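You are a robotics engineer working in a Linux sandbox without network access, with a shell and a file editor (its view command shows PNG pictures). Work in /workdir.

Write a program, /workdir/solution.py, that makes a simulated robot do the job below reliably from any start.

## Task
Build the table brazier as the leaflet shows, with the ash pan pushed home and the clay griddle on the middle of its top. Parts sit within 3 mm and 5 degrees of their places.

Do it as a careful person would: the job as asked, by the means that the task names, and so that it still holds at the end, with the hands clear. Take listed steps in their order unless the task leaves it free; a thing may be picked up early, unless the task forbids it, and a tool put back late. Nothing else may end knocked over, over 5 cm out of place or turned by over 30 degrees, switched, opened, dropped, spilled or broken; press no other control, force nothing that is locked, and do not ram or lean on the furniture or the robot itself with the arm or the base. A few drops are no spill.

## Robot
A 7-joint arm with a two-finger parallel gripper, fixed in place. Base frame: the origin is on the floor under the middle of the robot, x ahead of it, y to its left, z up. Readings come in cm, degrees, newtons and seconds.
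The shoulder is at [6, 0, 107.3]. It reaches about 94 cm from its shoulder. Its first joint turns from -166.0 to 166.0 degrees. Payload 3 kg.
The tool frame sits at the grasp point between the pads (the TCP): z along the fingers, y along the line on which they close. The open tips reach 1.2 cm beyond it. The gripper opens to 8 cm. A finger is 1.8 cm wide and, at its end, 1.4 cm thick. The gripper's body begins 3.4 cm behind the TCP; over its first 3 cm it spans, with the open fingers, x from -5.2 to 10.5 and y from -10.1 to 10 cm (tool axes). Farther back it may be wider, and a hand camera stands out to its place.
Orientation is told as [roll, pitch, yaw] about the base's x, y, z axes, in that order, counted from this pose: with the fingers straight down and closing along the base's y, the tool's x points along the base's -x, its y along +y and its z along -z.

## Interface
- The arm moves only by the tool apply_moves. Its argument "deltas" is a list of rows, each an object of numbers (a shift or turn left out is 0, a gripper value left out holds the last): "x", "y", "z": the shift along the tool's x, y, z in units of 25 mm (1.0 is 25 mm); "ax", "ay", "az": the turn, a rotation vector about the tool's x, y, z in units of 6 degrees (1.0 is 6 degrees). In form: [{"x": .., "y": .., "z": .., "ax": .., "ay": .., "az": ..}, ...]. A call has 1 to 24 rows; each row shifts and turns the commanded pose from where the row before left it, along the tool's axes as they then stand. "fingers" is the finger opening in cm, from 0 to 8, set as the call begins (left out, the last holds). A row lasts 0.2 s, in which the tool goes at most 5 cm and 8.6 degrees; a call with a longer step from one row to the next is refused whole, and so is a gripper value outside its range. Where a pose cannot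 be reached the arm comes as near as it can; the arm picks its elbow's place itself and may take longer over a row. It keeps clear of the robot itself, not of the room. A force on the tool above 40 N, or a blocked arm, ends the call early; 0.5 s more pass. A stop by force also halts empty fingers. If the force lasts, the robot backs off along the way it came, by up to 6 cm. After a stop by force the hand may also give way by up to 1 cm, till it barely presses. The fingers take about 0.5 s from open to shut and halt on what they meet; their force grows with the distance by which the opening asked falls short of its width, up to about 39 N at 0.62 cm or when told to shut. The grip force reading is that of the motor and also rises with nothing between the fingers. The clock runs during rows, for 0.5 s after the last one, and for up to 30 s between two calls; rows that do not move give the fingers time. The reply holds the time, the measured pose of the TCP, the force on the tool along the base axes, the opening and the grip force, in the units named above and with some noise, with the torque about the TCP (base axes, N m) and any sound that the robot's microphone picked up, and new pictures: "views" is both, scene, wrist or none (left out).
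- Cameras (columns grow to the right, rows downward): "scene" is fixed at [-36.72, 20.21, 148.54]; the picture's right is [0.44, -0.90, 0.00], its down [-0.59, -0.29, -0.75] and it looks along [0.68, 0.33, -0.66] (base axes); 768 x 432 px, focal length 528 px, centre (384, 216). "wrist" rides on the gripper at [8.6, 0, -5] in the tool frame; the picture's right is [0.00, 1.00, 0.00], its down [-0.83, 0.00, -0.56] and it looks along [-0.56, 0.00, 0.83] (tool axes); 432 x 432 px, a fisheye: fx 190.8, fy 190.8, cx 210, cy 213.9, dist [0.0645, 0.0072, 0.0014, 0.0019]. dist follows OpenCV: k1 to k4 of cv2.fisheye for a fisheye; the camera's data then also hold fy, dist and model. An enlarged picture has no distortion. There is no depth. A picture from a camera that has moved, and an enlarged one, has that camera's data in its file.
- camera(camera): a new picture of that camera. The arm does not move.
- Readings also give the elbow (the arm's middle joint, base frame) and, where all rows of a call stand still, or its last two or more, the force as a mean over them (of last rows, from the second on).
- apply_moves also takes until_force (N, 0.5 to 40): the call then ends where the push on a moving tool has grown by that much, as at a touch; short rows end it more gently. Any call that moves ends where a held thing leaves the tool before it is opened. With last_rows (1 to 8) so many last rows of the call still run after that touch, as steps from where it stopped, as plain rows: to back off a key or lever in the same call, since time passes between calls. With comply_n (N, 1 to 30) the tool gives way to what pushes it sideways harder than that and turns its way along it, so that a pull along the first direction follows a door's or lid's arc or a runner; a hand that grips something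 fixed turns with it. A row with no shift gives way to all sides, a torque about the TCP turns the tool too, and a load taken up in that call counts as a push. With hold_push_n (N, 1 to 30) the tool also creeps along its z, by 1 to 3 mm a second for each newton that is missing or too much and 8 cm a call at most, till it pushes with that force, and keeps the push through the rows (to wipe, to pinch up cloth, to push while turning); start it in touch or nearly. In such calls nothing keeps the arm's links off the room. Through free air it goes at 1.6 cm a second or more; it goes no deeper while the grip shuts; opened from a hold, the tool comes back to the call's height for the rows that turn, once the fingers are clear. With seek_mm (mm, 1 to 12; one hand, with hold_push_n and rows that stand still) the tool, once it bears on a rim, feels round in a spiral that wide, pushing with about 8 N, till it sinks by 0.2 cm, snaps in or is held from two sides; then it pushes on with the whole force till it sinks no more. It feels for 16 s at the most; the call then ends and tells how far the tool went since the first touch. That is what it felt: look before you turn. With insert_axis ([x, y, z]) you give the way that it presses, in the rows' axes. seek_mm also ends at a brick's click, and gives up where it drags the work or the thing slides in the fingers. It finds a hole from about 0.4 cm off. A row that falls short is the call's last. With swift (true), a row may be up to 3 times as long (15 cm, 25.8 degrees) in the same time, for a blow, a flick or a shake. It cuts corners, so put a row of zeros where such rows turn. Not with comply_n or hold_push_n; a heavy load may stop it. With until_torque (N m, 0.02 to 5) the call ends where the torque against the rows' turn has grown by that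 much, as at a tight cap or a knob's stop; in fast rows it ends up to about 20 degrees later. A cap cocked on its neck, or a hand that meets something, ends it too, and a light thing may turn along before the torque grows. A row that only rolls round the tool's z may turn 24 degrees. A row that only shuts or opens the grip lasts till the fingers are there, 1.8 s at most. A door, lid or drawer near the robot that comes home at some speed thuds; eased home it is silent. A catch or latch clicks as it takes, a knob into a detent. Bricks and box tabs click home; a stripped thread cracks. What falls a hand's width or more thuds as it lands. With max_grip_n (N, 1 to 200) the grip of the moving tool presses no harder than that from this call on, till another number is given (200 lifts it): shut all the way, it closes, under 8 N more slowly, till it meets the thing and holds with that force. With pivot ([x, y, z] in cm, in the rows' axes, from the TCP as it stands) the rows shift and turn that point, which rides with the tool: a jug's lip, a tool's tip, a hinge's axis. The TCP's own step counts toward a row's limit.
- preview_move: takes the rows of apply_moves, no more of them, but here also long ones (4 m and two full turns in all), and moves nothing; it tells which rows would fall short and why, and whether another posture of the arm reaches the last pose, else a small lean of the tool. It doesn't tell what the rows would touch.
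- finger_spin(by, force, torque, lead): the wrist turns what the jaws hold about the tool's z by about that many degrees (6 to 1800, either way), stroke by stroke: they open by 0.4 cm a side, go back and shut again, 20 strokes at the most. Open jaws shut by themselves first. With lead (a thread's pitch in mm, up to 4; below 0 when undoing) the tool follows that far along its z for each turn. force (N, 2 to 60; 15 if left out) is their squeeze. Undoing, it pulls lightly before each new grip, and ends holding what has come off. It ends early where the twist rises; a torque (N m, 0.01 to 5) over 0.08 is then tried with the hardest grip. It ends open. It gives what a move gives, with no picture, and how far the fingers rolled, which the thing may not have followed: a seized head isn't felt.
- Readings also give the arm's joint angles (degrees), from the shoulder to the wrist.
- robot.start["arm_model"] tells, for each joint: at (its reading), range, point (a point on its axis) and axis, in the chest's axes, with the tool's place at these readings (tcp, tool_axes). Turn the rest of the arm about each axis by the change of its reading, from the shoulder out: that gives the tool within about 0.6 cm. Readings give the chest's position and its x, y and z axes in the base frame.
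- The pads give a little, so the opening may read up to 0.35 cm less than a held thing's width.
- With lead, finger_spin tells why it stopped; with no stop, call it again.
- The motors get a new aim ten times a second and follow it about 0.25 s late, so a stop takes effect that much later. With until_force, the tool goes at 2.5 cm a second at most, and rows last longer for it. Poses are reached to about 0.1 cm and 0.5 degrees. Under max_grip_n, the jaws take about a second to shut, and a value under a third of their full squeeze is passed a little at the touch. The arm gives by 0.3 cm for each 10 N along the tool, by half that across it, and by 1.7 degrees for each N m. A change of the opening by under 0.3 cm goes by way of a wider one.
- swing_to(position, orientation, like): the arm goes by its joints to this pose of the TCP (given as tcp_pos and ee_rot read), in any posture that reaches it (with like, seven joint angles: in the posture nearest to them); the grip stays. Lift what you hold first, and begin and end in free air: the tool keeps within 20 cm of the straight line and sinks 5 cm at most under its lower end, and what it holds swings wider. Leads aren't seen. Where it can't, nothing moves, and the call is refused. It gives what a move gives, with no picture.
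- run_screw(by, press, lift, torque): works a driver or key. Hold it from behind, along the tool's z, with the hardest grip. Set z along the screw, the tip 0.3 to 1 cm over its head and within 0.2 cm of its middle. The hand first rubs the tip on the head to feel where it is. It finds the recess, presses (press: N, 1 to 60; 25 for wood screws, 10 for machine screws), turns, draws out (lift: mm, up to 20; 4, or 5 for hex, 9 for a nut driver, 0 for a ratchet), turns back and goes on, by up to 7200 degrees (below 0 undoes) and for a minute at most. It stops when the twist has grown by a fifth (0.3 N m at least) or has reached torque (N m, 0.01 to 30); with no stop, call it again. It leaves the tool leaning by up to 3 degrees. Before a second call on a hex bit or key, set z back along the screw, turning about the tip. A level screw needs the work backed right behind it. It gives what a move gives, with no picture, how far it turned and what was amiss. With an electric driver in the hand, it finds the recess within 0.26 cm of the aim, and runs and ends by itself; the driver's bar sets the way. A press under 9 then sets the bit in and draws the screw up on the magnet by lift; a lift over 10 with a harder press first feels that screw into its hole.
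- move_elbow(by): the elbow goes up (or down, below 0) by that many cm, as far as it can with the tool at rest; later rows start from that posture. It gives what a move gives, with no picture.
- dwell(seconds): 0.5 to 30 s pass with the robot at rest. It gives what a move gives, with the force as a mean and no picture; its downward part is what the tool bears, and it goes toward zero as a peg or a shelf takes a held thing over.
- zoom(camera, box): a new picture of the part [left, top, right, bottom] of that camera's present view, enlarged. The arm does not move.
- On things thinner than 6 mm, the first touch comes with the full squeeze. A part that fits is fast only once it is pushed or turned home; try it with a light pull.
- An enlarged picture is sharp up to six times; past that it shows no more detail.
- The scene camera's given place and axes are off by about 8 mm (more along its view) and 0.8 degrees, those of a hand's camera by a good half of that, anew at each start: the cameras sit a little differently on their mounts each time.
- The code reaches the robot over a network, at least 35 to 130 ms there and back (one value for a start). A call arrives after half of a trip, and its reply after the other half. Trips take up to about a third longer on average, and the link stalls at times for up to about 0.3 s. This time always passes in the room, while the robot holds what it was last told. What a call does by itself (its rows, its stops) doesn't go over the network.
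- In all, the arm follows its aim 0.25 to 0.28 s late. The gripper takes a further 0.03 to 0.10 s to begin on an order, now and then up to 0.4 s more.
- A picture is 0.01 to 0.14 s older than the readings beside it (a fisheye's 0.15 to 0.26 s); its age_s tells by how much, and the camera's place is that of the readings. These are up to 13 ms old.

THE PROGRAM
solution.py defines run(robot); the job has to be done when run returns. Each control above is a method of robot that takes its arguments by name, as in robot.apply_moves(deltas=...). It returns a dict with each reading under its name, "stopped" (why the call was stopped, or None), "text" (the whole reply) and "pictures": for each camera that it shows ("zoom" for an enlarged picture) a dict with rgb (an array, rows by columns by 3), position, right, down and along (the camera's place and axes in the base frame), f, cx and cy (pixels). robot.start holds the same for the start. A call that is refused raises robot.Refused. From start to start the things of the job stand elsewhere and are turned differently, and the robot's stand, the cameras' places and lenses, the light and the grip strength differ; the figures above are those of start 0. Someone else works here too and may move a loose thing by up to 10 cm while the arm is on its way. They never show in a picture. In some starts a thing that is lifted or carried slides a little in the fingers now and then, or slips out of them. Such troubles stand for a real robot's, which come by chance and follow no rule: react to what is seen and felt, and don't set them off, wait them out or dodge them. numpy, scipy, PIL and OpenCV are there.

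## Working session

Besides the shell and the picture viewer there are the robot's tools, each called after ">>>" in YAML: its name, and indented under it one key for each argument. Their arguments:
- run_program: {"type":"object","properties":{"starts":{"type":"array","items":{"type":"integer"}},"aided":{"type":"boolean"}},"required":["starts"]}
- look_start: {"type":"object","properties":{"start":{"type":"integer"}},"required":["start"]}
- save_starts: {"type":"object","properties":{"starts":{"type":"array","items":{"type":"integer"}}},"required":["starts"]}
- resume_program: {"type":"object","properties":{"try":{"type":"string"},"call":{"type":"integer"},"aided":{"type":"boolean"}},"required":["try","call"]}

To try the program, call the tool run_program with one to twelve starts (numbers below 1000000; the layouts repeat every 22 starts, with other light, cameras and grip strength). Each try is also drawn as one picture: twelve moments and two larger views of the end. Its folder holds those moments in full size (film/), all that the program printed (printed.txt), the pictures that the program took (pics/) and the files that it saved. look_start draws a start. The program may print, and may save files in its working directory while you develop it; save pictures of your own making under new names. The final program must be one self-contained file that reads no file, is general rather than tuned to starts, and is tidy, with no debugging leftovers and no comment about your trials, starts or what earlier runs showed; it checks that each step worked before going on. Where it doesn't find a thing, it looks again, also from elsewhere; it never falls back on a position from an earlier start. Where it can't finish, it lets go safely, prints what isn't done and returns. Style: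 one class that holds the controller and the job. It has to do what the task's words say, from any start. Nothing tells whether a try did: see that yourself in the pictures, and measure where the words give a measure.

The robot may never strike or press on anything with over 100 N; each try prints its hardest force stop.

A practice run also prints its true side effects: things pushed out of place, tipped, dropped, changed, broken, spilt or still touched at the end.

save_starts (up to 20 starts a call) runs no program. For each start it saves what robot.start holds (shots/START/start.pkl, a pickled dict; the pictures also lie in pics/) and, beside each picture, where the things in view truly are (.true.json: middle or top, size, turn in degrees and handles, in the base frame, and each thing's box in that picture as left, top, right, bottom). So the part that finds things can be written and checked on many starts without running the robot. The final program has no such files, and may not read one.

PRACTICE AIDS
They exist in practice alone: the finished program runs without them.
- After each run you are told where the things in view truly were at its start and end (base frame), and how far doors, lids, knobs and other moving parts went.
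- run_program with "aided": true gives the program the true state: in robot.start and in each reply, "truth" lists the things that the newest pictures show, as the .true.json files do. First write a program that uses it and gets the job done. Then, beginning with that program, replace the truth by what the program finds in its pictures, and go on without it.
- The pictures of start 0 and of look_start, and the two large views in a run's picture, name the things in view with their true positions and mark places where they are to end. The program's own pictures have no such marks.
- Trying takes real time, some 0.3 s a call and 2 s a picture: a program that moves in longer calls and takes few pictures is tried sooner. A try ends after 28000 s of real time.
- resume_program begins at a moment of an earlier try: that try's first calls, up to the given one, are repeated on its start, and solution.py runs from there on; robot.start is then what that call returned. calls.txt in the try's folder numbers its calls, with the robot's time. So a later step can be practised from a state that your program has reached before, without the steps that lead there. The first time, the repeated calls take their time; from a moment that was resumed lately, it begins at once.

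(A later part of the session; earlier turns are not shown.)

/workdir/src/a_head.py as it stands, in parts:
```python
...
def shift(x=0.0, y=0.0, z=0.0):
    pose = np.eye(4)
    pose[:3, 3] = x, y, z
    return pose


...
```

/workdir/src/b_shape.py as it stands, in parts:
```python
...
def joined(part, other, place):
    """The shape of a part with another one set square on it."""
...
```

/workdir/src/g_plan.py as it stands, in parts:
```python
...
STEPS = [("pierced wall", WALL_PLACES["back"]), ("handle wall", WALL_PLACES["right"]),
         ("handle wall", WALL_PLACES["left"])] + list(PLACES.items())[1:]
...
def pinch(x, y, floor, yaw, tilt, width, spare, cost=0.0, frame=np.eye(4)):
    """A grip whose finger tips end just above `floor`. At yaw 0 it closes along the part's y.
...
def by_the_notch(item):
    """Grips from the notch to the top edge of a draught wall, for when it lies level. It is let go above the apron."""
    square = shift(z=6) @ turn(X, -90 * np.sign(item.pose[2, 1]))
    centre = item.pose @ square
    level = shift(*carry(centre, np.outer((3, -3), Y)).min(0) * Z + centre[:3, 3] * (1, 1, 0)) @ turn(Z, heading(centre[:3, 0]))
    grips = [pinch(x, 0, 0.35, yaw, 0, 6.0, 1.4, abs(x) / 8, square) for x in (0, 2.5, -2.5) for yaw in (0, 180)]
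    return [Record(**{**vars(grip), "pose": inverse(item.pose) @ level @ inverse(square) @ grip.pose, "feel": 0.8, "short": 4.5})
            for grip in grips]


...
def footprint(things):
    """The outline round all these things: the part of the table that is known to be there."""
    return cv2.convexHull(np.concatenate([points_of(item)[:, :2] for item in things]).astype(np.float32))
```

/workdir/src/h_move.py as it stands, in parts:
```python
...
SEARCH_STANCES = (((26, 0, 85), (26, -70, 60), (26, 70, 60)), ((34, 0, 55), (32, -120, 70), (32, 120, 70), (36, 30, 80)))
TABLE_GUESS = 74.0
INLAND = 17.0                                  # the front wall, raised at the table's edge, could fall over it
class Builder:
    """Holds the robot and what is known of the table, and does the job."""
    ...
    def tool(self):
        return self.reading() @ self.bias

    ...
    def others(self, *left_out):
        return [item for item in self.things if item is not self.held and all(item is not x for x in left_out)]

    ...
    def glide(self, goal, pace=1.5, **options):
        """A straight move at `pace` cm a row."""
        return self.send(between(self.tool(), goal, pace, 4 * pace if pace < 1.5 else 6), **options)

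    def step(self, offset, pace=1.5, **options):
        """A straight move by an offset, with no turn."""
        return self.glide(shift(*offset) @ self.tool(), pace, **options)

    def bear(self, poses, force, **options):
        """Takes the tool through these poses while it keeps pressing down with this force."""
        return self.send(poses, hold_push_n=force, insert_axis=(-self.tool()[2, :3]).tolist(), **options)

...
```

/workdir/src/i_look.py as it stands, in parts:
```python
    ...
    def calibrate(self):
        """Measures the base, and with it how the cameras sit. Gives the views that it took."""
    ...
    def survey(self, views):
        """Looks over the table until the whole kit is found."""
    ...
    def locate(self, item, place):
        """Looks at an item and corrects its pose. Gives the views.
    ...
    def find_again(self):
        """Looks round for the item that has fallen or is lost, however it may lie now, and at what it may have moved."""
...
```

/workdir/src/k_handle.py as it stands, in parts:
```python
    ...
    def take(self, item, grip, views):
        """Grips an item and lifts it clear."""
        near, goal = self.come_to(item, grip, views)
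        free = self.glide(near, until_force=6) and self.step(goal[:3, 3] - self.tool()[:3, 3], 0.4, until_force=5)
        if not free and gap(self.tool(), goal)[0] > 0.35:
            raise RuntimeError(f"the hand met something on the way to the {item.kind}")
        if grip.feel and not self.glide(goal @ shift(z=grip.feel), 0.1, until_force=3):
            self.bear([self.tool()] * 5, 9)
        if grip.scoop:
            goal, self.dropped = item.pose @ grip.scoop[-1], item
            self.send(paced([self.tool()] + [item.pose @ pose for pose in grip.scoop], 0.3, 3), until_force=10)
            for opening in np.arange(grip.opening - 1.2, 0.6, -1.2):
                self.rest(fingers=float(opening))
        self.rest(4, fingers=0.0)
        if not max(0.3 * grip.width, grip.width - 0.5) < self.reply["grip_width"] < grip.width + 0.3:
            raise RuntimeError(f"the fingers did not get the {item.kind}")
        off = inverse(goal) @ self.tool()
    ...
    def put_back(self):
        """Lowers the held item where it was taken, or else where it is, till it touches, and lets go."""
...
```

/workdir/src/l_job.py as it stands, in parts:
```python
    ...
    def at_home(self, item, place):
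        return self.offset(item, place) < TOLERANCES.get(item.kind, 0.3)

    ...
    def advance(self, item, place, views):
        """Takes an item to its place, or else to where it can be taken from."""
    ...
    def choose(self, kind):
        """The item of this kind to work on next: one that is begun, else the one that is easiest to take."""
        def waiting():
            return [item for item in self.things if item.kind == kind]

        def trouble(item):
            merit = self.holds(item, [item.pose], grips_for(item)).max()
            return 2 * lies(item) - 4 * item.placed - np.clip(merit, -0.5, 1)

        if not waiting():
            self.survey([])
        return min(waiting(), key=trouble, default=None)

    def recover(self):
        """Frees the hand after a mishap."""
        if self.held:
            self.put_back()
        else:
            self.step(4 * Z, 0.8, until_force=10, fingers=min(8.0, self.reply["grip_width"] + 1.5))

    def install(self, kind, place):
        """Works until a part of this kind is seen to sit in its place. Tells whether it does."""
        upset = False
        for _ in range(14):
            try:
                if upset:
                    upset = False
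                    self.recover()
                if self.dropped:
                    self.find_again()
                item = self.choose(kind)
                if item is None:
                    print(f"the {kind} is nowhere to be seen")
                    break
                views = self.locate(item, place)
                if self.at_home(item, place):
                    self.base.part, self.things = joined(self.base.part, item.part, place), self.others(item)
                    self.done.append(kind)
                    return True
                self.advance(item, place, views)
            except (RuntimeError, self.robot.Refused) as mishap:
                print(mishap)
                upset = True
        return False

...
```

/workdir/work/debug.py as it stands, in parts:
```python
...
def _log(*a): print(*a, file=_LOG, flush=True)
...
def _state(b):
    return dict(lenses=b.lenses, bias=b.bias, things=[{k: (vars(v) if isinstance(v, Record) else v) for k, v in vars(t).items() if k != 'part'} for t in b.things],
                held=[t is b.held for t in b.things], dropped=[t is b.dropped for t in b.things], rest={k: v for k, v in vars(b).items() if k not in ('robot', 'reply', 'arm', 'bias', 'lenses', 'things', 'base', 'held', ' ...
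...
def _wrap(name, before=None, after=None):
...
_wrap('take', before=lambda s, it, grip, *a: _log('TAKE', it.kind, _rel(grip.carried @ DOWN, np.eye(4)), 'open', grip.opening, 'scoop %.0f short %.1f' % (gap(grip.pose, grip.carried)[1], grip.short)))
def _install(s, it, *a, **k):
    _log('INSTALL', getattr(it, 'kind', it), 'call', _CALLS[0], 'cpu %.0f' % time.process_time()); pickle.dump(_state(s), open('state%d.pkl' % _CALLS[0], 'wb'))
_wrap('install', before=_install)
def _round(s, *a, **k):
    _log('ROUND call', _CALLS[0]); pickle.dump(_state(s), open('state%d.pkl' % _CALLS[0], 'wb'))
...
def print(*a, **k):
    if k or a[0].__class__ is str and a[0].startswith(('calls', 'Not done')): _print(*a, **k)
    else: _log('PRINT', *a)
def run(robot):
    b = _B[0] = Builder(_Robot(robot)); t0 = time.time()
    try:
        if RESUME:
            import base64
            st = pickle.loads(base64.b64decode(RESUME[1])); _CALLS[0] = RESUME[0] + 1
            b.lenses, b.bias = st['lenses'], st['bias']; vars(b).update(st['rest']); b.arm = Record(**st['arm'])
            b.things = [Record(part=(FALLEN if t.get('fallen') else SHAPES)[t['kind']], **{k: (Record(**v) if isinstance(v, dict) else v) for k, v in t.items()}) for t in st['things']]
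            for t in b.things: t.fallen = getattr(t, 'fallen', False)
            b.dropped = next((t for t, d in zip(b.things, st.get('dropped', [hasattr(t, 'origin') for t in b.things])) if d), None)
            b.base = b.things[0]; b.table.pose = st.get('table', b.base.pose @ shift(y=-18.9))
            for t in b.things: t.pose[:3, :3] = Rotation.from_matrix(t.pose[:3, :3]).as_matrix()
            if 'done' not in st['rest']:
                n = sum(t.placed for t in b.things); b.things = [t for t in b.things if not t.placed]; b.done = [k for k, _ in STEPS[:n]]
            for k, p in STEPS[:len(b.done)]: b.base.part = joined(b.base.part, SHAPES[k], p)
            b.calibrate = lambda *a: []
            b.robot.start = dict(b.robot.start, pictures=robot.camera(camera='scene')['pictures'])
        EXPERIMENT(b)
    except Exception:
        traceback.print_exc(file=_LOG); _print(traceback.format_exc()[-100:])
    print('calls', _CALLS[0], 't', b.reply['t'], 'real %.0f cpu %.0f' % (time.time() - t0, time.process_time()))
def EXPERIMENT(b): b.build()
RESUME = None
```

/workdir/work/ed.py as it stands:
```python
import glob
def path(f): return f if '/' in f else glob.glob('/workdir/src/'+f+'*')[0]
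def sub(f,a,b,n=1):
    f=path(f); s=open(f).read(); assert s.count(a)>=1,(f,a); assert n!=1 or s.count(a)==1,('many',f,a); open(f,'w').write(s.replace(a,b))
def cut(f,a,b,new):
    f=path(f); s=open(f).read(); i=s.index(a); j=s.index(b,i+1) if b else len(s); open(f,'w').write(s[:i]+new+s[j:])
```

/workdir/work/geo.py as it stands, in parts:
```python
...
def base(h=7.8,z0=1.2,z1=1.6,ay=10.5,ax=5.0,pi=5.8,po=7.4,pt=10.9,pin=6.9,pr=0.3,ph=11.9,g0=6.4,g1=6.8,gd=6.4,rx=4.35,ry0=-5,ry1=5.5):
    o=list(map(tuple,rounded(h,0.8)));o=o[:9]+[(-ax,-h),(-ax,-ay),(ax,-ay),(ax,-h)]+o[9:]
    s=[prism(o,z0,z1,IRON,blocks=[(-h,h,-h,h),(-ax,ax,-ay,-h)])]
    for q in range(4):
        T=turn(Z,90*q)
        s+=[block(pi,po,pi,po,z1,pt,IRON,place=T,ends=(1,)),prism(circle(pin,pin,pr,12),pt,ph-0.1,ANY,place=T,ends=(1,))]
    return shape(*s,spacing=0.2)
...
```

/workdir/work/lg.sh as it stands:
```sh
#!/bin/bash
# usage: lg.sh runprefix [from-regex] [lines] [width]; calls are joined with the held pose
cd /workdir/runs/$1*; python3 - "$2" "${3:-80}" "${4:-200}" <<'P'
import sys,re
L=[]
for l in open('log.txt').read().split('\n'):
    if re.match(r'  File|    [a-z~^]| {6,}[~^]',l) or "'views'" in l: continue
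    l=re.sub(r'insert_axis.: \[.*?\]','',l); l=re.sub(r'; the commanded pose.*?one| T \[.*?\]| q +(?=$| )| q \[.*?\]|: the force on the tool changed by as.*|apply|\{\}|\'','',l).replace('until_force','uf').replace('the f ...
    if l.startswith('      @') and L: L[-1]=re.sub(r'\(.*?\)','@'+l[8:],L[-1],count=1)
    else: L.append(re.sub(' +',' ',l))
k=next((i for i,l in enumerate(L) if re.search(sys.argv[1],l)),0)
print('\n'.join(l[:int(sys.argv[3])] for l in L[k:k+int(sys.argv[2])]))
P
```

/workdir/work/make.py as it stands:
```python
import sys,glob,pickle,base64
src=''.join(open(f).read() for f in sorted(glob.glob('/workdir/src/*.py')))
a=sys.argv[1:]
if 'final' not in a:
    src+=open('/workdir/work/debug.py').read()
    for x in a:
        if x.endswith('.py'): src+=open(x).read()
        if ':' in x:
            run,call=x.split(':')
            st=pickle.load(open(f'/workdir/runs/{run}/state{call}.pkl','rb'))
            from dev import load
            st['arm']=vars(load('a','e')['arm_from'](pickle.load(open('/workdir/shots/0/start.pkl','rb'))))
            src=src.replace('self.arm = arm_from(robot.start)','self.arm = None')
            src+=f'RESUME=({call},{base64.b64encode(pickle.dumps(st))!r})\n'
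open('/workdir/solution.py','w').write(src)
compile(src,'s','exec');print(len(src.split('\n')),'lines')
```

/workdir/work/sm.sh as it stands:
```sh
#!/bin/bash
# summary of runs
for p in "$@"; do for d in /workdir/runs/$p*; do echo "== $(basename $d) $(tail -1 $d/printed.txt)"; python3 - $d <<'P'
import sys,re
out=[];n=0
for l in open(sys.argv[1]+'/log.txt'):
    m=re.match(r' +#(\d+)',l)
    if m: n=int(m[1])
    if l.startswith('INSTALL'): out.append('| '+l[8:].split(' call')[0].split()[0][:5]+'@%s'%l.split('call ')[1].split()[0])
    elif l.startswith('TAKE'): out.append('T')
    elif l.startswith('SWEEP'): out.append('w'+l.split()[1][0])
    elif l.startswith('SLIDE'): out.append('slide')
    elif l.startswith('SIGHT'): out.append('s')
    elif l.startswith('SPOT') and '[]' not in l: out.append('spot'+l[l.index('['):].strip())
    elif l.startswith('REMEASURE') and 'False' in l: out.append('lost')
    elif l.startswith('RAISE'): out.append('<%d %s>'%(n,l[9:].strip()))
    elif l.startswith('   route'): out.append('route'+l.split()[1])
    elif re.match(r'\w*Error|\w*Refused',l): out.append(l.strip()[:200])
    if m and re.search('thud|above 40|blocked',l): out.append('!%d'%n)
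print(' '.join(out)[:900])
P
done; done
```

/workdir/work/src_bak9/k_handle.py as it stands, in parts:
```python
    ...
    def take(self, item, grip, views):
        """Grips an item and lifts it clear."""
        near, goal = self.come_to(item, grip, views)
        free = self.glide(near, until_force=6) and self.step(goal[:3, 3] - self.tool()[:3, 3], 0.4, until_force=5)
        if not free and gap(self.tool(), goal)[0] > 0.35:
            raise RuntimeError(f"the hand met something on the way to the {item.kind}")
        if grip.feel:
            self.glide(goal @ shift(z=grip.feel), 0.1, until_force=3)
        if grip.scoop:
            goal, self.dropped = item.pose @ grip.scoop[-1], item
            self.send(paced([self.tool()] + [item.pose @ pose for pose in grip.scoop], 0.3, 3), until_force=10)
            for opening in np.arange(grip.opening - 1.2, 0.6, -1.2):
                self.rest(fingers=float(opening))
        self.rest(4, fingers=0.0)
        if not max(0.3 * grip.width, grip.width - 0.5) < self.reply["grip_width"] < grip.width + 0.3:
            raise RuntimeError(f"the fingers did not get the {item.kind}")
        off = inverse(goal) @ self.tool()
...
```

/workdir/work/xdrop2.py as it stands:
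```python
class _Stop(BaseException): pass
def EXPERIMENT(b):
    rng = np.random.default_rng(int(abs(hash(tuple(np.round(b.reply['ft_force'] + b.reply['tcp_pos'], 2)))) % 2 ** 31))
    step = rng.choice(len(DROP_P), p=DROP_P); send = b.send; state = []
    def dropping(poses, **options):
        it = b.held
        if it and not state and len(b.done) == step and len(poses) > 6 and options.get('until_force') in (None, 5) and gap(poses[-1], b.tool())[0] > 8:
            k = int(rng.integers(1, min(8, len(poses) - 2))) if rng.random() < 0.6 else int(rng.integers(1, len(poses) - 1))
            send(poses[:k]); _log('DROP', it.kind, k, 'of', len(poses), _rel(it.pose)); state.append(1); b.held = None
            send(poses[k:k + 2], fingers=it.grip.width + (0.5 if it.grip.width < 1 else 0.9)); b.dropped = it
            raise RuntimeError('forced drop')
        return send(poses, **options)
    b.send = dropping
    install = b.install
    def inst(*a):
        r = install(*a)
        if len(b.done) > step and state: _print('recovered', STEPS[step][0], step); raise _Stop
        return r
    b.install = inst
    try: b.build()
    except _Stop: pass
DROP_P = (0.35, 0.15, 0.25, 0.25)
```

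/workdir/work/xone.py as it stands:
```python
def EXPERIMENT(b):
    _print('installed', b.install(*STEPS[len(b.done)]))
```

```bash
cd /workdir/work; python3 - <<'P'
from ed import *
sub('g',"pinch(x, 0, 0.35, yaw, 0, 6.0, 1.4, abs(x) / 8, square)","pinch(x, 0, 0.6, yaw, 0, 6.0, 1.4, abs(x) / 8, square)")
sub('g','"feel": 0.8','"feel": 1.1')
P
python3 make.py 051_start301:125 xone.py
```

```text
2188 lines
```

>>> resume_program:
  try: "051_start301"
  call: 125
  aided: true

```text
start 301: the program ran to its end; ended at 415 s after 74 calls; force stops 1, the hardest at 40 N; side effects: none; picture: runs/058_start301/film.png
truly, at the start (base frame, cm): pierced wall middle [58.3, 7.0, 79.3], turned -52.0 degrees; handle wall middle [60.9, 9.0, 79.3], turned -52.0 degrees; handle wall middle [76.1, 12.3, 75.5], turned -45.0 degrees; draught wall middle [55.7, 5.0, 79.3], turned -52.0 degrees; ash pan middle [72.2, -6.4, 75.7], turned -41.0 degrees; fire grate middle [91.9, 16.7, 75.5], turned -114.0 degrees; pot frame middle [44.9, 50.6, 75.0], turned -45.0 degrees; clay griddle middle [33.3, 35.6, 75.5], turned -25.0 degrees; hinge fork middle [15.4, 51.8, 76.8], turned -45.0 degrees; ring bracket middle [22.3, 59.2, 75.7], turned -41.0 degrees; brazier base middle [51.4, 25.2, 79.9], turned -45.0 degrees; column sleeve middle [9.5, 59.0, 77.7], turned -45.0 degrees
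truly, at the end (base frame, cm): pierced wall middle [57.0, 30.8, 80.3], turned -45.0 degrees; handle wall middle [57.2, 21.3, 80.3], turned -135.0 degrees; handle wall middle [47.6, 31.0, 80.3], turned 45.0 degrees; draught wall middle [47.7, 21.4, 80.3], turned -45.0 degrees; ash pan middle [72.2, -6.4, 75.7], turned -41.0 degrees; fire grate middle [91.9, 16.7, 75.5], turned -114.0 degrees; pot frame middle [44.9, 50.6, 75.0], turned -45.0 degrees; clay griddle middle [33.3, 35.6, 75.5], turned -25.0 degrees; brazier base middle [51.4, 25.2, 79.9], turned -45.0 degrees; wall rack middle [60.3, 8.6, 75.1], turned -51.0 degrees; brazier leaflet middle [75.6, 45.2, 87.3], turned -45.0 degrees
installed True
calls 199 t 414.4 real 162 cpu 29
```

```bash
cd /workdir/work; ./sm.sh 058;  ./lg.sh 058 'TAKE' 42 160 | grep -vE 'BASE|ROUND|PRINT'
```

```text
== 058_start301 calls 199 t 414.4 real 162 cpu 29
| draug@126 slide T <155 take the fingers did not get the draught wall> T s s
TAKE draught wall (0.00 1.75 6.00 | 90.0 0.0 180.0) open 7.4 scoop 0 short 4.5
 #148 t317.4 6 {fingers: 7.4} (22.22 7.02 7.80 | -0.2 -0.1 -6.5) F [0.0, -0.1, -0.1] w 7.35 0.1
REMEASURE draught wall True (21.53 0.96 0.14 | 89.9 0.2 173.5) change (0.02 -0.01 -0.01 | -0.1 -0.0 -0.0) err [-0. -0.1 -0.1] tilt 90/90 d004_re_draught_wall
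 #151 t320.6 3 {uf: 6} (22.30 7.06 4.42 | -0.2 -0.1 -6.4) F [-0.1, 0.3, 0.0] w 7.35 0.1
 #152 t322.6 7 {uf: 5} (22.16 7.06 1.84 | -0.2 -0.1 -6.4) F [-0.4, -0.4, -0.7] w 7.35 0.1 
 #153 t324.6 11 {uf: 3} (22.15 7.14 1.35 | 0.1 0.3 -6.4) F [-0.5, -1.4, 0.7] w 7.36 0.3 STOP 7
 #154 t326.2 5 {hold_push_n: 9, } (22.19 7.21 1.34 | -0.0 0.1 -6.4) F [-1.79, 0.63, 8.37] w 7.35 0.0
 #155 t327.0 4 {fingers: 0.0} (22.23 7.18 1.35 | -0.0 0.1 -6.4) F [-2.26, 0.22, 12.23] w 7.1 3.6 STOP 1: the force on the tool passed its limit at 40 N (the rea
RAISE in take the fingers did not get the draught wall
 #156 t329.2 6 {uf: 10, fingers: 8.0} (22.25 7.13 5.42 | -0.1 0.1 -6.4) F [-0.3, 0.2, 0.2] w 8.0 0.0
 #157 t331.1 5 (21.11 6.03 13.18 | -0.0 -5.1 -32.9) F [-0.4, 1.0, 0.7] w 8.0 0.1
 #160 t336.2 17 (22.28 7.98 12.93 | 0.1 9.7 87.5) F [0.5, 0.0, -0.3] w 8.0 0.0 
REMEASURE draught wall True (21.58 1.15 0.17 | 90.2 -0.1 173.7) change (-0.03 0.03 0.19 | 0.4 0.2 0.3) err [-0.1 -0.1 -0.1] tilt 90/90 d005_re_draught_wall
TAKE draught wall (-2.50 1.75 6.00 | 90.0 0.0 180.0) open 7.4 scoop 0 short 4.5
 #163 t343.2 13 {fingers: 7.4} (24.64 6.98 7.97 | -0.1 -0.2 -6.5) F [0.7, -0.1, 0.4] w 7.39 0.0 
REMEASURE draught wall True (21.54 1.14 0.15 | 90.0 0.1 173.7) change (0.03 -0.02 -0.01 | -0.2 0.0 -0.2) err [-0.1 -0.1 -0.1] tilt 90/90 d006_re_draught_wall
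 #166 t346.6 3 {uf: 6} (24.64 6.86 4.31 | 0.5 0.0 -6.3) F [0.7, 0.7, 0.3] w 7.39 0.1
 #167 t348.6 7 {uf: 5} (24.62 7.01 1.92 | 0.5 -0.1 -6.3) F [-0.2, -0.4, -0.2] w 7.39 0.0 
 #168 t351.4 12 {uf: 3} (24.69 6.81 1.36 | 0.1 -0.4 -6.3) F [-0.8, 0.9, 0.9] w 7.39 0.1 STOP 11
 #169 t353.0 5 {hold_push_n: 9, } (24.70 6.91 1.35 | -0.0 -0.4 -6.2) F [-2.83, 0.02, 8.34] w 7.45 0.7
 #170 t354.6 4 {fingers: 0.0} (24.74 6.92 1.36 | -0.0 -0.3 -6.2) F [-1.22, -0.19, 8.76] w 5.93 21.1
 #171 t356.8 7 {uf: 15} @(21.51 0.98 2.66 | 90.0 0.3 173.7) F [-0.4, -0.6, -1.4] w 5.93 20.7 
 #172 t358.0 3 (24.72 6.77 3.91 | -0.0 -0.4 -6.2) F [-0.08, -0.2, -1.41] w 5.93 21.0
SIGHT draught wall base (0.00 0.00 0.00 | -0.0 0.0 0.0) item (21.52 0.99 2.74 | 90.1 0.1 173.7) from grip (0.07 -0.00 -0.57 | 0.1 0.3 0.0) [1.00/127] err [-0.1 
 #174 t364.9 24 (0.38 -0.85 25.11 | 71.0 -0.1 26.6) F [1.3, 0.2, -2.2] w 5.93 20.8 
 #175 t367.3 9 (2.63 -7.75 17.96 | 89.9 0.0 -0.2) F [0.0, 0.6, -2.2] w 5.93 21.0 
SIGHT draught wall base (0.04 0.16 0.01 | 0.0 -0.0 -0.1) item (0.01 -6.77 11.98 | 0.3 0.0 -179.7) from grip (0.08 0.01 -0.53 | 0.2 0.4 -0.0) [0.99/127, 0.98/127
 #179 t369.7 2 {uf: 6} @(-0.01 -6.53 11.32 | 0.0 -0.3 -179.7) F [0.1, 0.2, -1.8] w 5.93 20.7
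 #180 t370.6 1 {uf: 6} @(-0.04 -6.70 11.27 | 0.0 -0.3 -179.7) F [0.5, -0.6, -0.9] w 5.93 20.8
 #181 t371.4 1 {uf: 6} @(-0.04 -6.70 11.36 | 0.0 -0.3 -179.7) F [-1.4, 1.1, -0.7] w 5.93 21.2
 #182 t372.2 1 {uf: 6} @(-0.04 -6.70 11.36 | 0.0 -0.3 -179.7) F [-0.1, -0.2, -1.8] w 5.93 21.1
 #183 t373.0 1 {uf: 6} @(-0.04 -6.70 11.36 | 0.0 -0.3 -179.7) F [0.0, 0.3, -1.3] w 5.93 20.7
 #184 t373.8 1 {uf: 6} @(0.07 -6.62 11.34 | 0.0 -0.3 -179.7) F [0.1, -0.8, -0.9] w 5.93 21.3
 #185 t377.1 14 {uf: 3} @(-0.04 -6.62 10.39 | 0.0 -0.3 -179.7) F [-0.1, 0.8, -1.1] w 5.93 21.6 STOP 14
 #186 t379.6 8 {uf: 4} @(-0.03 -6.58 9.40 | -0.3 -0.1 -179.5) F [-0.9, 0.7, -1.0] w 5.93 20.9 STOP 8
 #187 t381.0 4 {hold_push_n: 4, , comply_n: 1.5} (2.59 -7.76 15.03 | 90.5 0.2 -0.3) F [-1.34, 1.36, -1.37] w 5.93 20.8
 #188 t383.8 10 {uf: 5} @(-0.03 -6.52 6.61 | -0.3 -0.1 -179.9) F [-0.8, 1.1, -0.7] w 5.93 21.1 STOP 10
 #189 t385.2 3 {fingers: 7.4} (2.63 -7.60 12.58 | 90.5 0.1 -0.4) F [-0.32, 0.2, -1.88] w 7.39 0.2
 #190 t388.7 5 {uf: 10} (2.68 -9.82 17.65 | 90.5 0.1 -0.4) F [0.7, -0.2, 1.3] w 7.34 0.1
```

```bash
cd /workdir/work; python3 - <<'P'
from ed import *
sub('k','''        if grip.feel and not self.glide(goal @ shift(z=grip.feel), 0.1, until_force=3):
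            self.bear([self.tool()] * 5, 9)
''','''        if grip.feel:
            self.glide(goal @ shift(z=grip.feel), 0.1, until_force=3)
''')
cut('l','    def install','def run(robot)','''    def work_on(self, kind, place):
        """Looks at a part of this kind and takes it a step nearer to its place. Tells whether it sits there already."""
        if self.dropped:
            self.find_again()
        item = self.choose(kind)
        views = self.locate(item, place)
        if not self.at_home(item, place):
            self.advance(item, place, views)
            return False
        self.base.part, self.things = joined(self.base.part, item.part, place), self.others(item)
        self.done.append(kind)
        return True

    def take_stock(self):
        self.survey(self.calibrate())
        self.ground = footprint(self.things)
        return True

    def persist(self, work, *details):
        """Repeats a piece of work till it tells of success, or the same mishap keeps coming. Tells which it was."""
        mishaps = []
        for _ in range(ROUNDS):
            try:
                if work(*details):
                    return True
            except (RuntimeError, self.robot.Refused) as mishap:
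                print(mishap)
                mishaps.append(str(mishap))
                self.recover()
                if mishaps.count(mishaps[-1]) == PATIENCE:
                    break
        return False

    def build(self):
        if not (self.persist(self.take_stock) and all(self.persist(self.work_on, *step) for step in STEPS)):
            print("Not done:", ", ".join(kind for kind, _ in STEPS[len(self.done):]))


''')
sub('l','''        if not waiting():
            self.survey([])
        return min(waiting(), key=trouble, default=None)
''','''        if not waiting():
            self.survey([])
        if not waiting():
            raise RuntimeError(f"the {kind} is nowhere to be seen")
        return min(waiting(), key=trouble)
''')
cut('l','    def recover','    def work_on','''    def recover(self):
        """Frees the hand after a mishap."""
        try:
            if self.held:
                self.put_back()
            else:
                self.step(4 * Z, 0.8, until_force=10, fingers=min(8.0, self.reply["grip_width"] + 1.5))
        except (RuntimeError, self.robot.Refused) as mishap:
            print(mishap)

''')
sub('h','TABLE_GUESS = 74.0','ROUNDS, PATIENCE = 16, 4                       # tries at a step: in all, and with one and the same mishap\nTABLE_GUESS = 74.0')
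s=open('debug.py').read()
a=s.index('def _install'); b=s.index('def _round')
s=s[:a]+'''def _install(s, work, *a, **k):
    if a: _log('INSTALL', a[0], 'call', _CALLS[0], 'cpu %.0f' % time.process_time()); pickle.dump(_state(s), open('state%d.pkl' % _CALLS[0], 'wb'))
_wrap('persist', before=_install)
Builder.install = lambda s, *a: s.persist(s.work_on, *a)
'''+s[b:]
s=s.replace('def EXPERIMENT(b): b.build()','''def EXPERIMENT(b):
    if RESUME: all(b.install(*step) for step in STEPS[len(b.done):])
    else: b.build()''')
open('debug.py','w').write(s)
s=open('xdrop2.py').read()
s=s.replace('install = b.install','install = b.persist').replace('b.install = inst','b.persist = inst')
open('xdrop2.py','w').write(s)
P
python3 make.py
```

```text
2196 lines
```

```bash
cd /workdir/work; sed -i 's/ROUNDS, PATIENCE = 16, 4 /ROUNDS, PATIENCE = 16, 5 /' ../src/h_move.py; python3 make.py
```

```text
2196 lines
```

>>> run_program:
  starts: [500,501,502,503,504,505,506,507,508,509,510,511]

```text
start 500: the program ran to its end; ended at 463 s after 214 calls; force stops 0; side effects: none; picture: runs/059_start500/film.png
truly, at the start (base frame, cm): pierced wall middle [58.9, 5.3, 79.3], turned -35.0 degrees; handle wall middle [60.8, 7.9, 79.3], turned -35.0 degrees; handle wall middle [70.1, 20.1, 75.5], turned -99.0 degrees; draught wall middle [57.0, 2.5, 79.3], turned -35.0 degrees; ash pan middle [72.1, -3.8, 75.7], turned -39.0 degrees; fire grate middle [87.5, 13.4, 75.5], turned -68.0 degrees; pot frame middle [42.8, 52.2, 75.0], turned -44.0 degrees; clay griddle middle [29.5, 34.3, 75.5], turned 22.0 degrees; wall rack middle [60.5, 7.6, 75.1], turned -35.0 degrees; brazier base middle [51.4, 25.2, 79.9], turned -45.0 degrees
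truly, at the end (base frame, cm): pierced wall middle [56.9, 30.8, 80.3], turned -45.0 degrees; handle wall middle [57.1, 21.4, 80.3], turned -135.0 degrees; handle wall middle [47.5, 30.9, 80.3], turned 45.0 degrees; draught wall middle [47.7, 21.6, 80.3], turned -45.0 degrees; ash pan middle [50.9, 24.6, 77.5], turned -45.0 degrees; fire grate middle [95.1, 17.3, 75.5], turned -68.0 degrees; pot frame middle [42.8, 52.2, 75.0], turned -44.0 degrees; clay griddle middle [29.5, 34.3, 75.5], turned 22.0 degrees; brazier leaflet middle [75.6, 45.2, 87.3], turned -45.0 degrees; wall rack middle [60.5, 7.4, 75.1], turned -35.0 degrees; brazier base middle [51.4, 25.2, 79.9], turned -45.0 degrees
Not done: grate, pot frame, griddle
calls 214 t 462.8 real 841 cpu 144

start 501: the program ran to its end; ended at 561 s after 273 calls; force stops 0; side effects: none; picture: runs/059_start501/film.png
truly, at the start (base frame, cm): pierced wall middle [47.7, 42.0, 79.3], turned -8.0 degrees; handle wall middle [48.2, 45.2, 79.3], turned -8.0 degrees; handle wall middle [42.0, 58.6, 75.5], turned -98.0 degrees; draught wall middle [47.3, 38.7, 79.3], turned -8.0 degrees; ash pan middle [65.6, 45.0, 75.7], turned 7.0 degrees; fire grate middle [61.9, 68.2, 75.5], turned 96.0 degrees; pot frame middle [1.7, 63.0, 75.0], turned -4.0 degrees; clay griddle middle [5.6, 43.0, 75.5], turned -88.0 degrees; brazier base middle [28.5, 49.1, 79.9], turned 0.0 degrees; wall rack middle [48.1, 44.7, 75.1], turned -8.0 degrees
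truly, at the end (base frame, cm): handle wall middle [35.3, 50.4, 80.3], turned -90.0 degrees; handle wall middle [21.7, 50.5, 80.3], turned 90.0 degrees; draught wall middle [28.6, 44.0, 80.3], turned 0.0 degrees; ash pan middle [28.6, 48.4, 77.5], turned 0.0 degrees; fire grate middle [28.5, 50.4, 81.1], turned -180.0 degrees; pot frame middle [28.5, 50.5, 85.9], turned 0.0 degrees; clay griddle middle [28.5, 50.5, 88.5], turned 1.0 degrees; brazier base middle [28.5, 49.1, 79.9], turned 0.0 degrees; wall rack middle [48.1, 44.7, 75.1], turned -8.0 degrees; brazier leaflet middle [31.5, 80.4, 87.3], turned 0.0 degrees
calls 273 t 560.5 real 852 cpu 119

start 502: the program ran to its end; ended at 721 s after 311 calls; force stops 0; side effects: none; picture: runs/059_start502/film.png
truly, at the start (base frame, cm): pierced wall middle [52.9, 48.4, 79.3], turned 0.0 degrees; handle wall middle [52.9, 51.7, 79.3], turned 0.0 degrees; handle wall middle [34.8, 70.0, 75.5], turned -167.0 degrees; draught wall middle [52.8, 45.1, 79.3], turned 0.0 degrees; ash pan middle [70.0, 47.8, 75.7], turned -27.0 degrees; fire grate middle [57.9, 67.5, 75.5], turned -88.0 degrees; pot frame middle [11.0, 67.5, 75.0], turned 0.0 degrees; clay griddle middle [13.0, 49.0, 75.5], turned 20.0 degrees; hinge fork middle [-10.7, 47.5, 76.8], turned 0.0 degrees; ring bracket middle [-11.1, 57.6, 75.7], turned 4.0 degrees; column sleeve middle [-20.0, 48.5, 77.7], turned 0.0 degrees; brazier base middle [33.5, 54.1, 79.9], turned 0.0 degrees
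truly, at the end (base frame, cm): handle wall middle [40.3, 55.5, 80.3], turned -90.0 degrees; draught wall middle [33.5, 49.0, 80.3], turned 0.0 degrees; ash pan middle [33.5, 53.4, 77.5], turned 0.0 degrees; fire grate middle [33.6, 55.5, 81.1], turned 0.0 degrees; pot frame middle [33.5, 55.6, 85.9], turned 0.0 degrees; clay griddle middle [33.6, 55.4, 88.5], turned 1.0 degrees; brazier base middle [33.5, 54.1, 79.9], turned 0.0 degrees; wall rack middle [52.9, 51.2, 75.1], turned 0.0 degrees; brazier leaflet middle [36.5, 85.4, 87.3], turned 0.0 degrees
calls 311 t 720.8 real 1041 cpu 164

start 503: the program ran to its end; ended at 674 s after 306 calls; force stops 0; side effects: none; picture: runs/059_start503/film.png
truly, at the start (base frame, cm): pierced wall middle [56.7, 2.4, 79.3], turned -51.0 degrees; handle wall middle [59.2, 4.4, 79.3], turned -51.0 degrees; handle wall middle [67.5, 18.4, 75.5], turned -60.0 degrees; draught wall middle [54.1, 0.3, 79.3], turned -51.0 degrees; ash pan middle [69.0, -8.8, 75.7], turned -43.0 degrees; fire grate middle [82.7, 7.9, 75.5], turned 93.0 degrees; pot frame middle [41.4, 47.0, 75.0], turned -45.0 degrees; clay griddle middle [24.9, 33.0, 75.5], turned -80.0 degrees
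truly, at the end (base frame, cm): handle wall middle [53.5, 17.9, 80.3], turned -135.0 degrees; handle wall middle [44.0, 27.4, 80.3], turned 45.0 degrees; draught wall middle [44.2, 18.0, 80.3], turned -45.0 degrees; ash pan middle [47.3, 21.3, 77.5], turned -45.0 degrees; pot frame middle [48.8, 22.8, 85.9], turned -45.0 degrees; clay griddle middle [48.8, 22.8, 88.5], turned -46.0 degrees; brazier base middle [47.8, 21.7, 79.9], turned -45.0 degrees; wall rack middle [58.8, 4.2, 75.1], turned -51.0 degrees; brazier leaflet middle [72.0, 41.6, 87.3], turned -45.0 degrees
calls 306 t 673.3 real 1005 cpu 160

start 504: the program ran to its end; ended at 805 s after 370 calls; force stops 0; side effects: none; picture: runs/059_start504/film.png
truly, at the start (base frame, cm): pierced wall middle [48.3, 26.9, 79.3], turned -40.0 degrees; handle wall middle [57.8, 36.3, 75.8], turned -34.0 degrees; handle wall middle [45.7, 60.5, 75.5], turned -42.0 degrees; draught wall middle [46.1, 24.3, 79.3], turned -40.0 degrees; ash pan middle [71.6, 23.3, 75.7], turned -63.0 degrees; fire grate middle [80.1, 41.6, 75.5], turned 47.0 degrees; pot frame middle [31.1, 71.1, 75.0], turned -45.0 degrees; clay griddle middle [14.5, 60.7, 75.5], turned 39.0 degrees; hinge fork middle [1.3, 73.0, 76.8], turned -45.0 degrees; brazier base middle [37.2, 46.4, 79.9], turned -45.0 degrees; ring bracket middle [8.1, 80.4, 75.7], turned -41.0 degrees
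truly, at the end (base frame, cm): handle wall middle [43.0, 42.9, 80.3], turned -134.0 degrees; draught wall middle [33.6, 42.8, 80.3], turned -44.0 degrees; ash pan middle [36.7, 46.1, 77.5], turned -44.0 degrees; fire grate middle [38.2, 47.6, 81.1], turned -44.0 degrees; pot frame middle [38.2, 47.5, 85.9], turned -44.0 degrees; clay griddle middle [38.1, 47.5, 88.5], turned -44.0 degrees; brazier base middle [37.2, 46.6, 79.9], turned -44.0 degrees; wall rack middle [50.1, 29.0, 75.1], turned -40.0 degrees; brazier leaflet middle [61.4, 66.4, 87.3], turned -45.0 degrees
calls 370 t 804.8 real 1142 cpu 200

start 505: the program ran to its end; ended at 566 s after 294 calls; force stops 0; side effects: none; picture: runs/059_start505/film.png
truly, at the start (base frame, cm): pierced wall middle [46.0, 46.4, 79.3], turned -2.0 degrees; handle wall middle [47.2, 49.5, 79.3], turned 178.0 degrees; handle wall middle [40.7, 65.6, 75.5], turned -77.0 degrees; draught wall middle [45.9, 43.1, 79.3], turned -2.0 degrees; ash pan middle [64.5, 47.9, 75.7], turned -147.0 degrees; fire grate middle [56.0, 66.6, 75.5], turned 85.0 degrees; pot frame middle [6.6, 67.5, 75.0], turned 0.0 degrees; clay griddle middle [6.1, 45.3, 75.5], turned 44.0 degrees; brazier base middle [28.5, 54.1, 79.9], turned 0.0 degrees; wall rack middle [46.1, 49.2, 75.1], turned -2.0 degrees
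truly, at the end (base frame, cm): pierced wall middle [28.5, 62.0, 80.3], turned 0.0 degrees; handle wall middle [35.2, 55.5, 80.3], turned -90.0 degrees; draught wall middle [28.6, 48.9, 80.3], turned 0.0 degrees; ash pan middle [28.7, 53.4, 77.5], turned 0.0 degrees; fire grate middle [28.5, 55.5, 81.1], turned 0.0 degrees; pot frame middle [28.5, 55.4, 85.9], turned 0.0 degrees; clay griddle middle [28.5, 55.5, 88.5], turned 2.0 degrees; brazier base middle [28.5, 54.1, 79.9], turned 0.0 degrees; wall rack middle [46.1, 49.2, 75.1], turned -1.0 degrees; brazier leaflet middle [31.5, 85.4, 87.3], turned 0.0 degrees
calls 294 t 565.6 real 871 cpu 115

start 506: the program ran to its end; ended at 741 s after 339 calls; force stops 0; side effects: none; picture: runs/059_start506/film.png
truly, at the start (base frame, cm): pierced wall middle [43.0, 47.6, 79.3], turned -9.0 degrees; handle wall middle [43.5, 50.8, 79.3], turned -9.0 degrees; handle wall middle [36.1, 67.9, 75.5], turned -96.0 degrees; draught wall middle [42.5, 44.3, 79.3], turned -9.0 degrees; ash pan middle [60.7, 46.4, 75.7], turned -4.0 degrees; fire grate middle [57.2, 72.0, 75.5], turned 166.0 degrees; pot frame middle [1.0, 67.5, 75.0], turned 0.0 degrees; clay griddle middle [2.8, 48.9, 75.5], turned 21.0 degrees; wall rack middle [43.5, 50.3, 75.1], turned -9.0 degrees; brazier base middle [23.5, 54.1, 79.9], turned 0.0 degrees
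truly, at the end (base frame, cm): pierced wall middle [23.4, 62.1, 80.3], turned 0.0 degrees; handle wall middle [16.6, 55.6, 80.3], turned 90.0 degrees; draught wall middle [23.4, 49.0, 80.3], turned 0.0 degrees; ash pan middle [23.4, 53.4, 77.5], turned 0.0 degrees; fire grate middle [23.3, 55.5, 81.1], turned 180.0 degrees; pot frame middle [23.3, 55.5, 85.9], turned 0.0 degrees; clay griddle middle [23.4, 55.4, 88.5], turned -1.0 degrees; brazier base middle [23.4, 54.1, 79.9], turned 0.0 degrees; wall rack middle [43.4, 50.2, 75.1], turned -9.0 degrees; brazier leaflet middle [26.5, 85.4, 87.3], turned 0.0 degrees
calls 339 t 740.8 real 1041 cpu 162

start 507: the program ran to its end; ended at 774 s after 373 calls; force stops 0; side effects: none; picture: runs/059_start507/film.png
truly, at the start (base frame, cm): pierced wall middle [51.4, 36.1, 79.3], turned -3.0 degrees; handle wall middle [48.0, 56.4, 75.5], turned -115.0 degrees; handle wall middle [51.7, 43.9, 79.3], turned -3.0 degrees; draught wall middle [51.2, 32.7, 79.3], turned -3.0 degrees; ash pan middle [69.6, 36.3, 75.7], turned -6.0 degrees; fire grate middle [67.2, 59.0, 75.5], turned 82.0 degrees; pot frame middle [5.7, 60.2, 75.0], turned -90.0 degrees; clay griddle middle [13.0, 39.0, 75.5], turned 20.0 degrees; brazier base middle [33.5, 44.1, 79.9], turned 0.0 degrees; brazier leaflet middle [36.5, 75.4, 87.3], turned 0.0 degrees; ring bracket middle [-11.1, 47.6, 75.7], turned 4.0 degrees; hinge fork middle [-10.7, 37.5, 76.8], turned 0.0 degrees; wall rack middle [51.5, 38.9, 75.1], turned -3.0 degrees
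truly, at the end (base frame, cm): handle wall middle [26.7, 45.6, 80.3], turned 90.0 degrees; handle wall middle [40.3, 45.5, 80.3], turned -90.0 degrees; draught wall middle [33.5, 39.0, 80.3], turned 0.0 degrees; ash pan middle [33.6, 43.5, 77.5], turned 0.0 degrees; pot frame middle [33.5, 45.6, 85.9], turned -90.0 degrees; clay griddle middle [33.6, 45.6, 88.5], turned 1.0 degrees; brazier base middle [33.5, 44.2, 79.9], turned 0.0 degrees; wall rack middle [51.5, 38.8, 75.1], turned -3.0 degrees; brazier leaflet middle [36.5, 75.4, 87.3], turned 0.0 degrees
calls 373 t 774.3 real 1153 cpu 207

start 508: the program ran to its end; ended at 633 s after 305 calls; force stops 0; side effects: none; picture: runs/059_start508/film.png
truly, at the start (base frame, cm): pierced wall middle [47.2, 40.8, 79.3], turned -4.0 degrees; handle wall middle [44.5, 59.5, 75.5], turned -52.0 degrees; handle wall middle [47.8, 48.6, 79.3], turned -4.0 degrees; draught wall middle [47.0, 37.5, 79.3], turned -4.0 degrees; ash pan middle [63.4, 40.8, 75.7], turned 173.0 degrees; fire grate middle [62.5, 63.8, 75.5], turned 102.0 degrees; pot frame middle [6.0, 62.5, 75.0], turned 0.0 degrees; clay griddle middle [4.9, 42.5, 75.5], turned 106.0 degrees; wall rack middle [47.5, 43.6, 75.1], turned -4.0 degrees
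truly, at the end (base frame, cm): handle wall middle [35.3, 50.4, 80.3], turned -90.0 degrees; draught wall middle [28.6, 44.0, 80.3], turned 0.0 degrees; ash pan middle [28.6, 48.4, 77.5], turned 0.0 degrees; fire grate middle [28.6, 50.6, 81.1], turned -180.0 degrees; pot frame middle [28.5, 50.5, 85.9], turned 0.0 degrees; clay griddle middle [28.5, 50.5, 88.5], turned -179.0 degrees; brazier base middle [28.5, 49.1, 79.9], turned 0.0 degrees; wall rack middle [47.4, 43.5, 75.1], turned -4.0 degrees; brazier leaflet middle [31.5, 80.4, 87.3], turned 0.0 degrees
calls 305 t 633.0 real 949 cpu 145

start 509: the program ran to its end; ended at 630 s after 312 calls; force stops 0; side effects: none; picture: runs/059_start509/film.png
truly, at the start (base frame, cm): pierced wall middle [42.1, 42.0, 79.3], turned -4.0 degrees; handle wall middle [42.4, 45.3, 79.3], turned -4.0 degrees; handle wall middle [39.5, 57.3, 75.6], turned -15.0 degrees; draught wall middle [41.9, 38.7, 79.3], turned -4.0 degrees; ash pan middle [59.0, 42.3, 75.7], turned -17.0 degrees; fire grate middle [56.9, 64.8, 75.5], turned -16.0 degrees; pot frame middle [1.0, 62.5, 75.0], turned 0.0 degrees; clay griddle middle [3.0, 44.0, 75.5], turned 20.0 degrees
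truly, at the end (base frame, cm): pierced wall middle [23.6, 57.1, 80.3], turned 0.0 degrees; handle wall middle [30.3, 50.5, 80.3], turned -90.0 degrees; handle wall middle [16.8, 50.5, 80.3], turned 90.0 degrees; draught wall middle [23.5, 44.0, 80.3], turned 0.0 degrees; ash pan middle [23.5, 48.4, 77.5], turned 0.0 degrees; fire grate middle [23.6, 50.5, 81.1], turned 0.0 degrees; pot frame middle [23.6, 50.6, 85.9], turned 0.0 degrees; clay griddle middle [23.5, 50.6, 88.5], turned -2.0 degrees; brazier base middle [23.5, 49.2, 79.9], turned 0.0 degrees; wall rack middle [42.4, 45.0, 75.1], turned -4.0 degrees; brazier leaflet middle [26.5, 80.4, 87.3], turned 0.0 degrees
calls 312 t 629.4 real 921 cpu 134

start 510: the program ran to its end; ended at 595 s after 264 calls; force stops 0; side effects: none; picture: runs/059_start510/film.png
truly, at the start (base frame, cm): pierced wall middle [43.0, 37.2, 79.3], turned 0.0 degrees; handle wall middle [31.1, 58.2, 75.5], turned -168.0 degrees; handle wall middle [42.8, 29.0, 75.8], turned 38.0 degrees; draught wall middle [43.0, 33.9, 79.3], turned 0.0 degrees; ash pan middle [58.5, 41.1, 75.7], turned 0.0 degrees; fire grate middle [56.0, 58.0, 75.5], turned 0.0 degrees; pot frame middle [1.0, 57.5, 75.0], turned 0.0 degrees; clay griddle middle [3.0, 39.0, 75.5], turned 20.0 degrees; wall rack middle [43.0, 40.0, 75.1], turned 0.0 degrees; brazier base middle [23.5, 44.1, 79.9], turned 0.0 degrees
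truly, at the end (base frame, cm): pierced wall middle [23.5, 52.2, 80.3], turned 0.0 degrees; handle wall middle [16.8, 45.6, 80.3], turned 90.0 degrees; handle wall middle [30.3, 45.5, 80.3], turned -90.0 degrees; draught wall middle [23.6, 38.9, 80.3], turned 0.0 degrees; ash pan middle [23.6, 43.4, 77.5], turned 0.0 degrees; fire grate middle [23.5, 45.4, 81.1], turned 0.0 degrees; pot frame middle [23.5, 45.6, 85.9], turned 0.0 degrees; clay griddle middle [23.5, 45.5, 88.5], turned -2.0 degrees; brazier base middle [23.5, 44.2, 79.9], turned 0.0 degrees; wall rack middle [43.0, 40.0, 75.1], turned 0.0 degrees; brazier leaflet middle [26.5, 75.4, 87.3], turned 0.0 degrees
calls 264 t 594.7 real 908 cpu 140

start 511: the program ran to its end; ended at 565 s after 266 calls; force stops 0; side effects: none; picture: runs/059_start511/film.png
truly, at the start (base frame, cm): pierced wall middle [58.8, 4.4, 79.3], turned -44.0 degrees; handle wall middle [61.1, 6.7, 79.3], turned -44.0 degrees; handle wall middle [72.7, 18.9, 75.5], turned -99.0 degrees; draught wall middle [56.5, 2.0, 79.3], turned -44.0 degrees; ash pan middle [74.0, -3.1, 75.7], turned -36.0 degrees; fire grate middle [87.8, 8.9, 75.5], turned 143.0 degrees; pot frame middle [44.9, 50.6, 75.0], turned -45.0 degrees; clay griddle middle [33.2, 36.1, 75.5], turned -25.0 degrees; brazier base middle [51.4, 25.2, 79.9], turned -45.0 degrees; ring bracket middle [22.3, 59.2, 75.7], turned -41.0 degrees; hinge fork middle [15.4, 51.8, 76.8], turned -45.0 degrees; brazier leaflet middle [75.6, 45.2, 87.3], turned -45.0 degrees; column sleeve middle [9.5, 59.0, 77.7], turned -45.0 degrees
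truly, at the end (base frame, cm): handle wall middle [57.0, 21.3, 80.3], turned -135.0 degrees; handle wall middle [47.5, 31.1, 80.3], turned 45.0 degrees; draught wall middle [47.7, 21.5, 80.3], turned -45.0 degrees; ash pan middle [50.8, 24.8, 77.5], turned -45.0 degrees; fire grate middle [52.3, 26.2, 81.1], turned 135.0 degrees; pot frame middle [52.3, 26.2, 85.9], turned -45.0 degrees; clay griddle middle [52.3, 26.3, 88.5], turned -46.0 degrees; brazier base middle [51.4, 25.2, 79.9], turned -45.0 degrees; brazier leaflet middle [75.6, 45.2, 87.3], turned -45.0 degrees; wall rack middle [60.8, 6.4, 75.1], turned -44.0 degrees
calls 266 t 564.5 real 890 cpu 128
```

```bash
cd /workdir/work; ./sm.sh 059
```

```text
== 059_start500 calls 214 t 462.8 real 841 cpu 144
| pierc@20 T s wT | handl@50 T s wT | handl@78 T s route-0.2 s wT | draug@111 T s wT | ash@146 T s s | grate@182 slide <190 slide the fingers did not come to bear on the grate> <196 advance the hand cannot get at the grate> <200 advance the hand cannot get at the grate> <204 advance the hand cannot get at the grate> <208 advance the hand cannot get at the grate> <212 advance the hand cannot get at the grate>
== 059_start501 calls 273 t 560.5 real 852 cpu 119
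| pierc@20 T s | handl@45 T s | handl@70 slide T s s | draug@113 T s wT | ash@141 T s s | grate@175 slide T s s | pot@214 T s s s | gridd@248 T s s
== 059_start502 calls 311 t 720.8 real 1041 cpu 164
spot['grate'] spot['grate'] spot['grate'] | pierc@28 T s wT | handl@59 T s | handl@87 slide slide slide T s route-0.2 s | draug@156 T s | ash@183 T s s route-0.7 | grate@217 slide T s s | pot@262 T s s | gridd@287 T s s
== 059_start503 calls 306 t 673.3 real 1005 cpu 160
| pierc@20 T s wT | handl@49 T s wT | handl@79 T s s wT | draug@127 T s wT | ash@160 T s s | grate@195 T s <208 travel the grate slipped out of the fingers> lost T s s | pot@247 T s s s route-0.7 | gridd@280 T s s route-0.7
== 059_start504 calls 370 t 804.8 real 1142 cpu 200
| pierc@20 T s | handl@45 T s s wT | handl@94 slide T s s | draug@137 T s | ash@162 T s s route-0.7 | grate@200 slide slide T s !236 <236 travel the grate slipped out of the fingers> T <252 glide the grate slipped out of the fingers> T s s s | pot@290 T s s s s | gridd@342 T s s
== 059_start505 calls 294 t 565.6 real 871 cpu 115
| pierc@20 T s wT | handl@52 T route-0.2 s wT | handl@81 slide T s s wT | draug@128 T s wT | ash@167 T s s route-0.7 | grate@201 slide T s s | pot@243 T s s | gridd@268 T s s
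== 059_start506 calls 339 t 740.8 real 1041 cpu 162
| pierc@20 T s | handl@45 T s wT | handl@82 slide T <105 take the handle wall slipped out of the fingers> slide slide T s route-0.2 s | draug@165 T s | ash@190 T s s route-0.7 | grate@225 slide T s s | pot@270 T s s s | gridd@313 T s s
== 059_start507 calls 373 t 774.3 real 1153 cpu 207
| pierc@20 T s wT | handl@47 T s wT | handl@74 slide T s s wF s wF s wF s wF s wF s wF s !178 !180 !182 !184 !187 | draug@196 T s wT | ash@228 T s s | grate@266 slide <274 slide the fingers did not come to bear on the grate> slide T s s | pot@318 T s s s | gridd@349 T s s
== 059_start508 calls 305 t 633.0 real 949 cpu 145
| pierc@20 T s | handl@48 T s | handl@75 slide T s s wT | draug@122 T s wT | ash@150 T lost <155 take the ash pan is no longer where it was> T s T s s | grate@212 slide T s s | pot@251 T s s | gridd@276 T s s
== 059_start509 calls 312 t 629.4 real 921 cpu 134
| pierc@20 T s wT | handl@50 T s wT | handl@78 slide slide T s s wT | draug@146 T s | ash@175 T s s | grate@211 slide T s s s | pot@255 T s s | gridd@285 T s route-0.7 s
== 059_start510 calls 264 t 594.7 real 908 cpu 140
| pierc@20 T s | handl@46 T s route-0.7 s wT | handl@77 slide T s route-0.2 s | draug@124 T s | ash@149 T s s | grate@183 lost T s s | pot@214 T s s | gridd@238 T s s
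== 059_start511 calls 266 t 564.5 real 890 cpu 128
| pierc@20 T s wT | handl@52 T s | handl@79 T s route-0.2 s | draug@114 T s | ash@139 T s s | grate@173 slide T s s | pot@211 T s s | gridd@239 T s route-0.7 s
```

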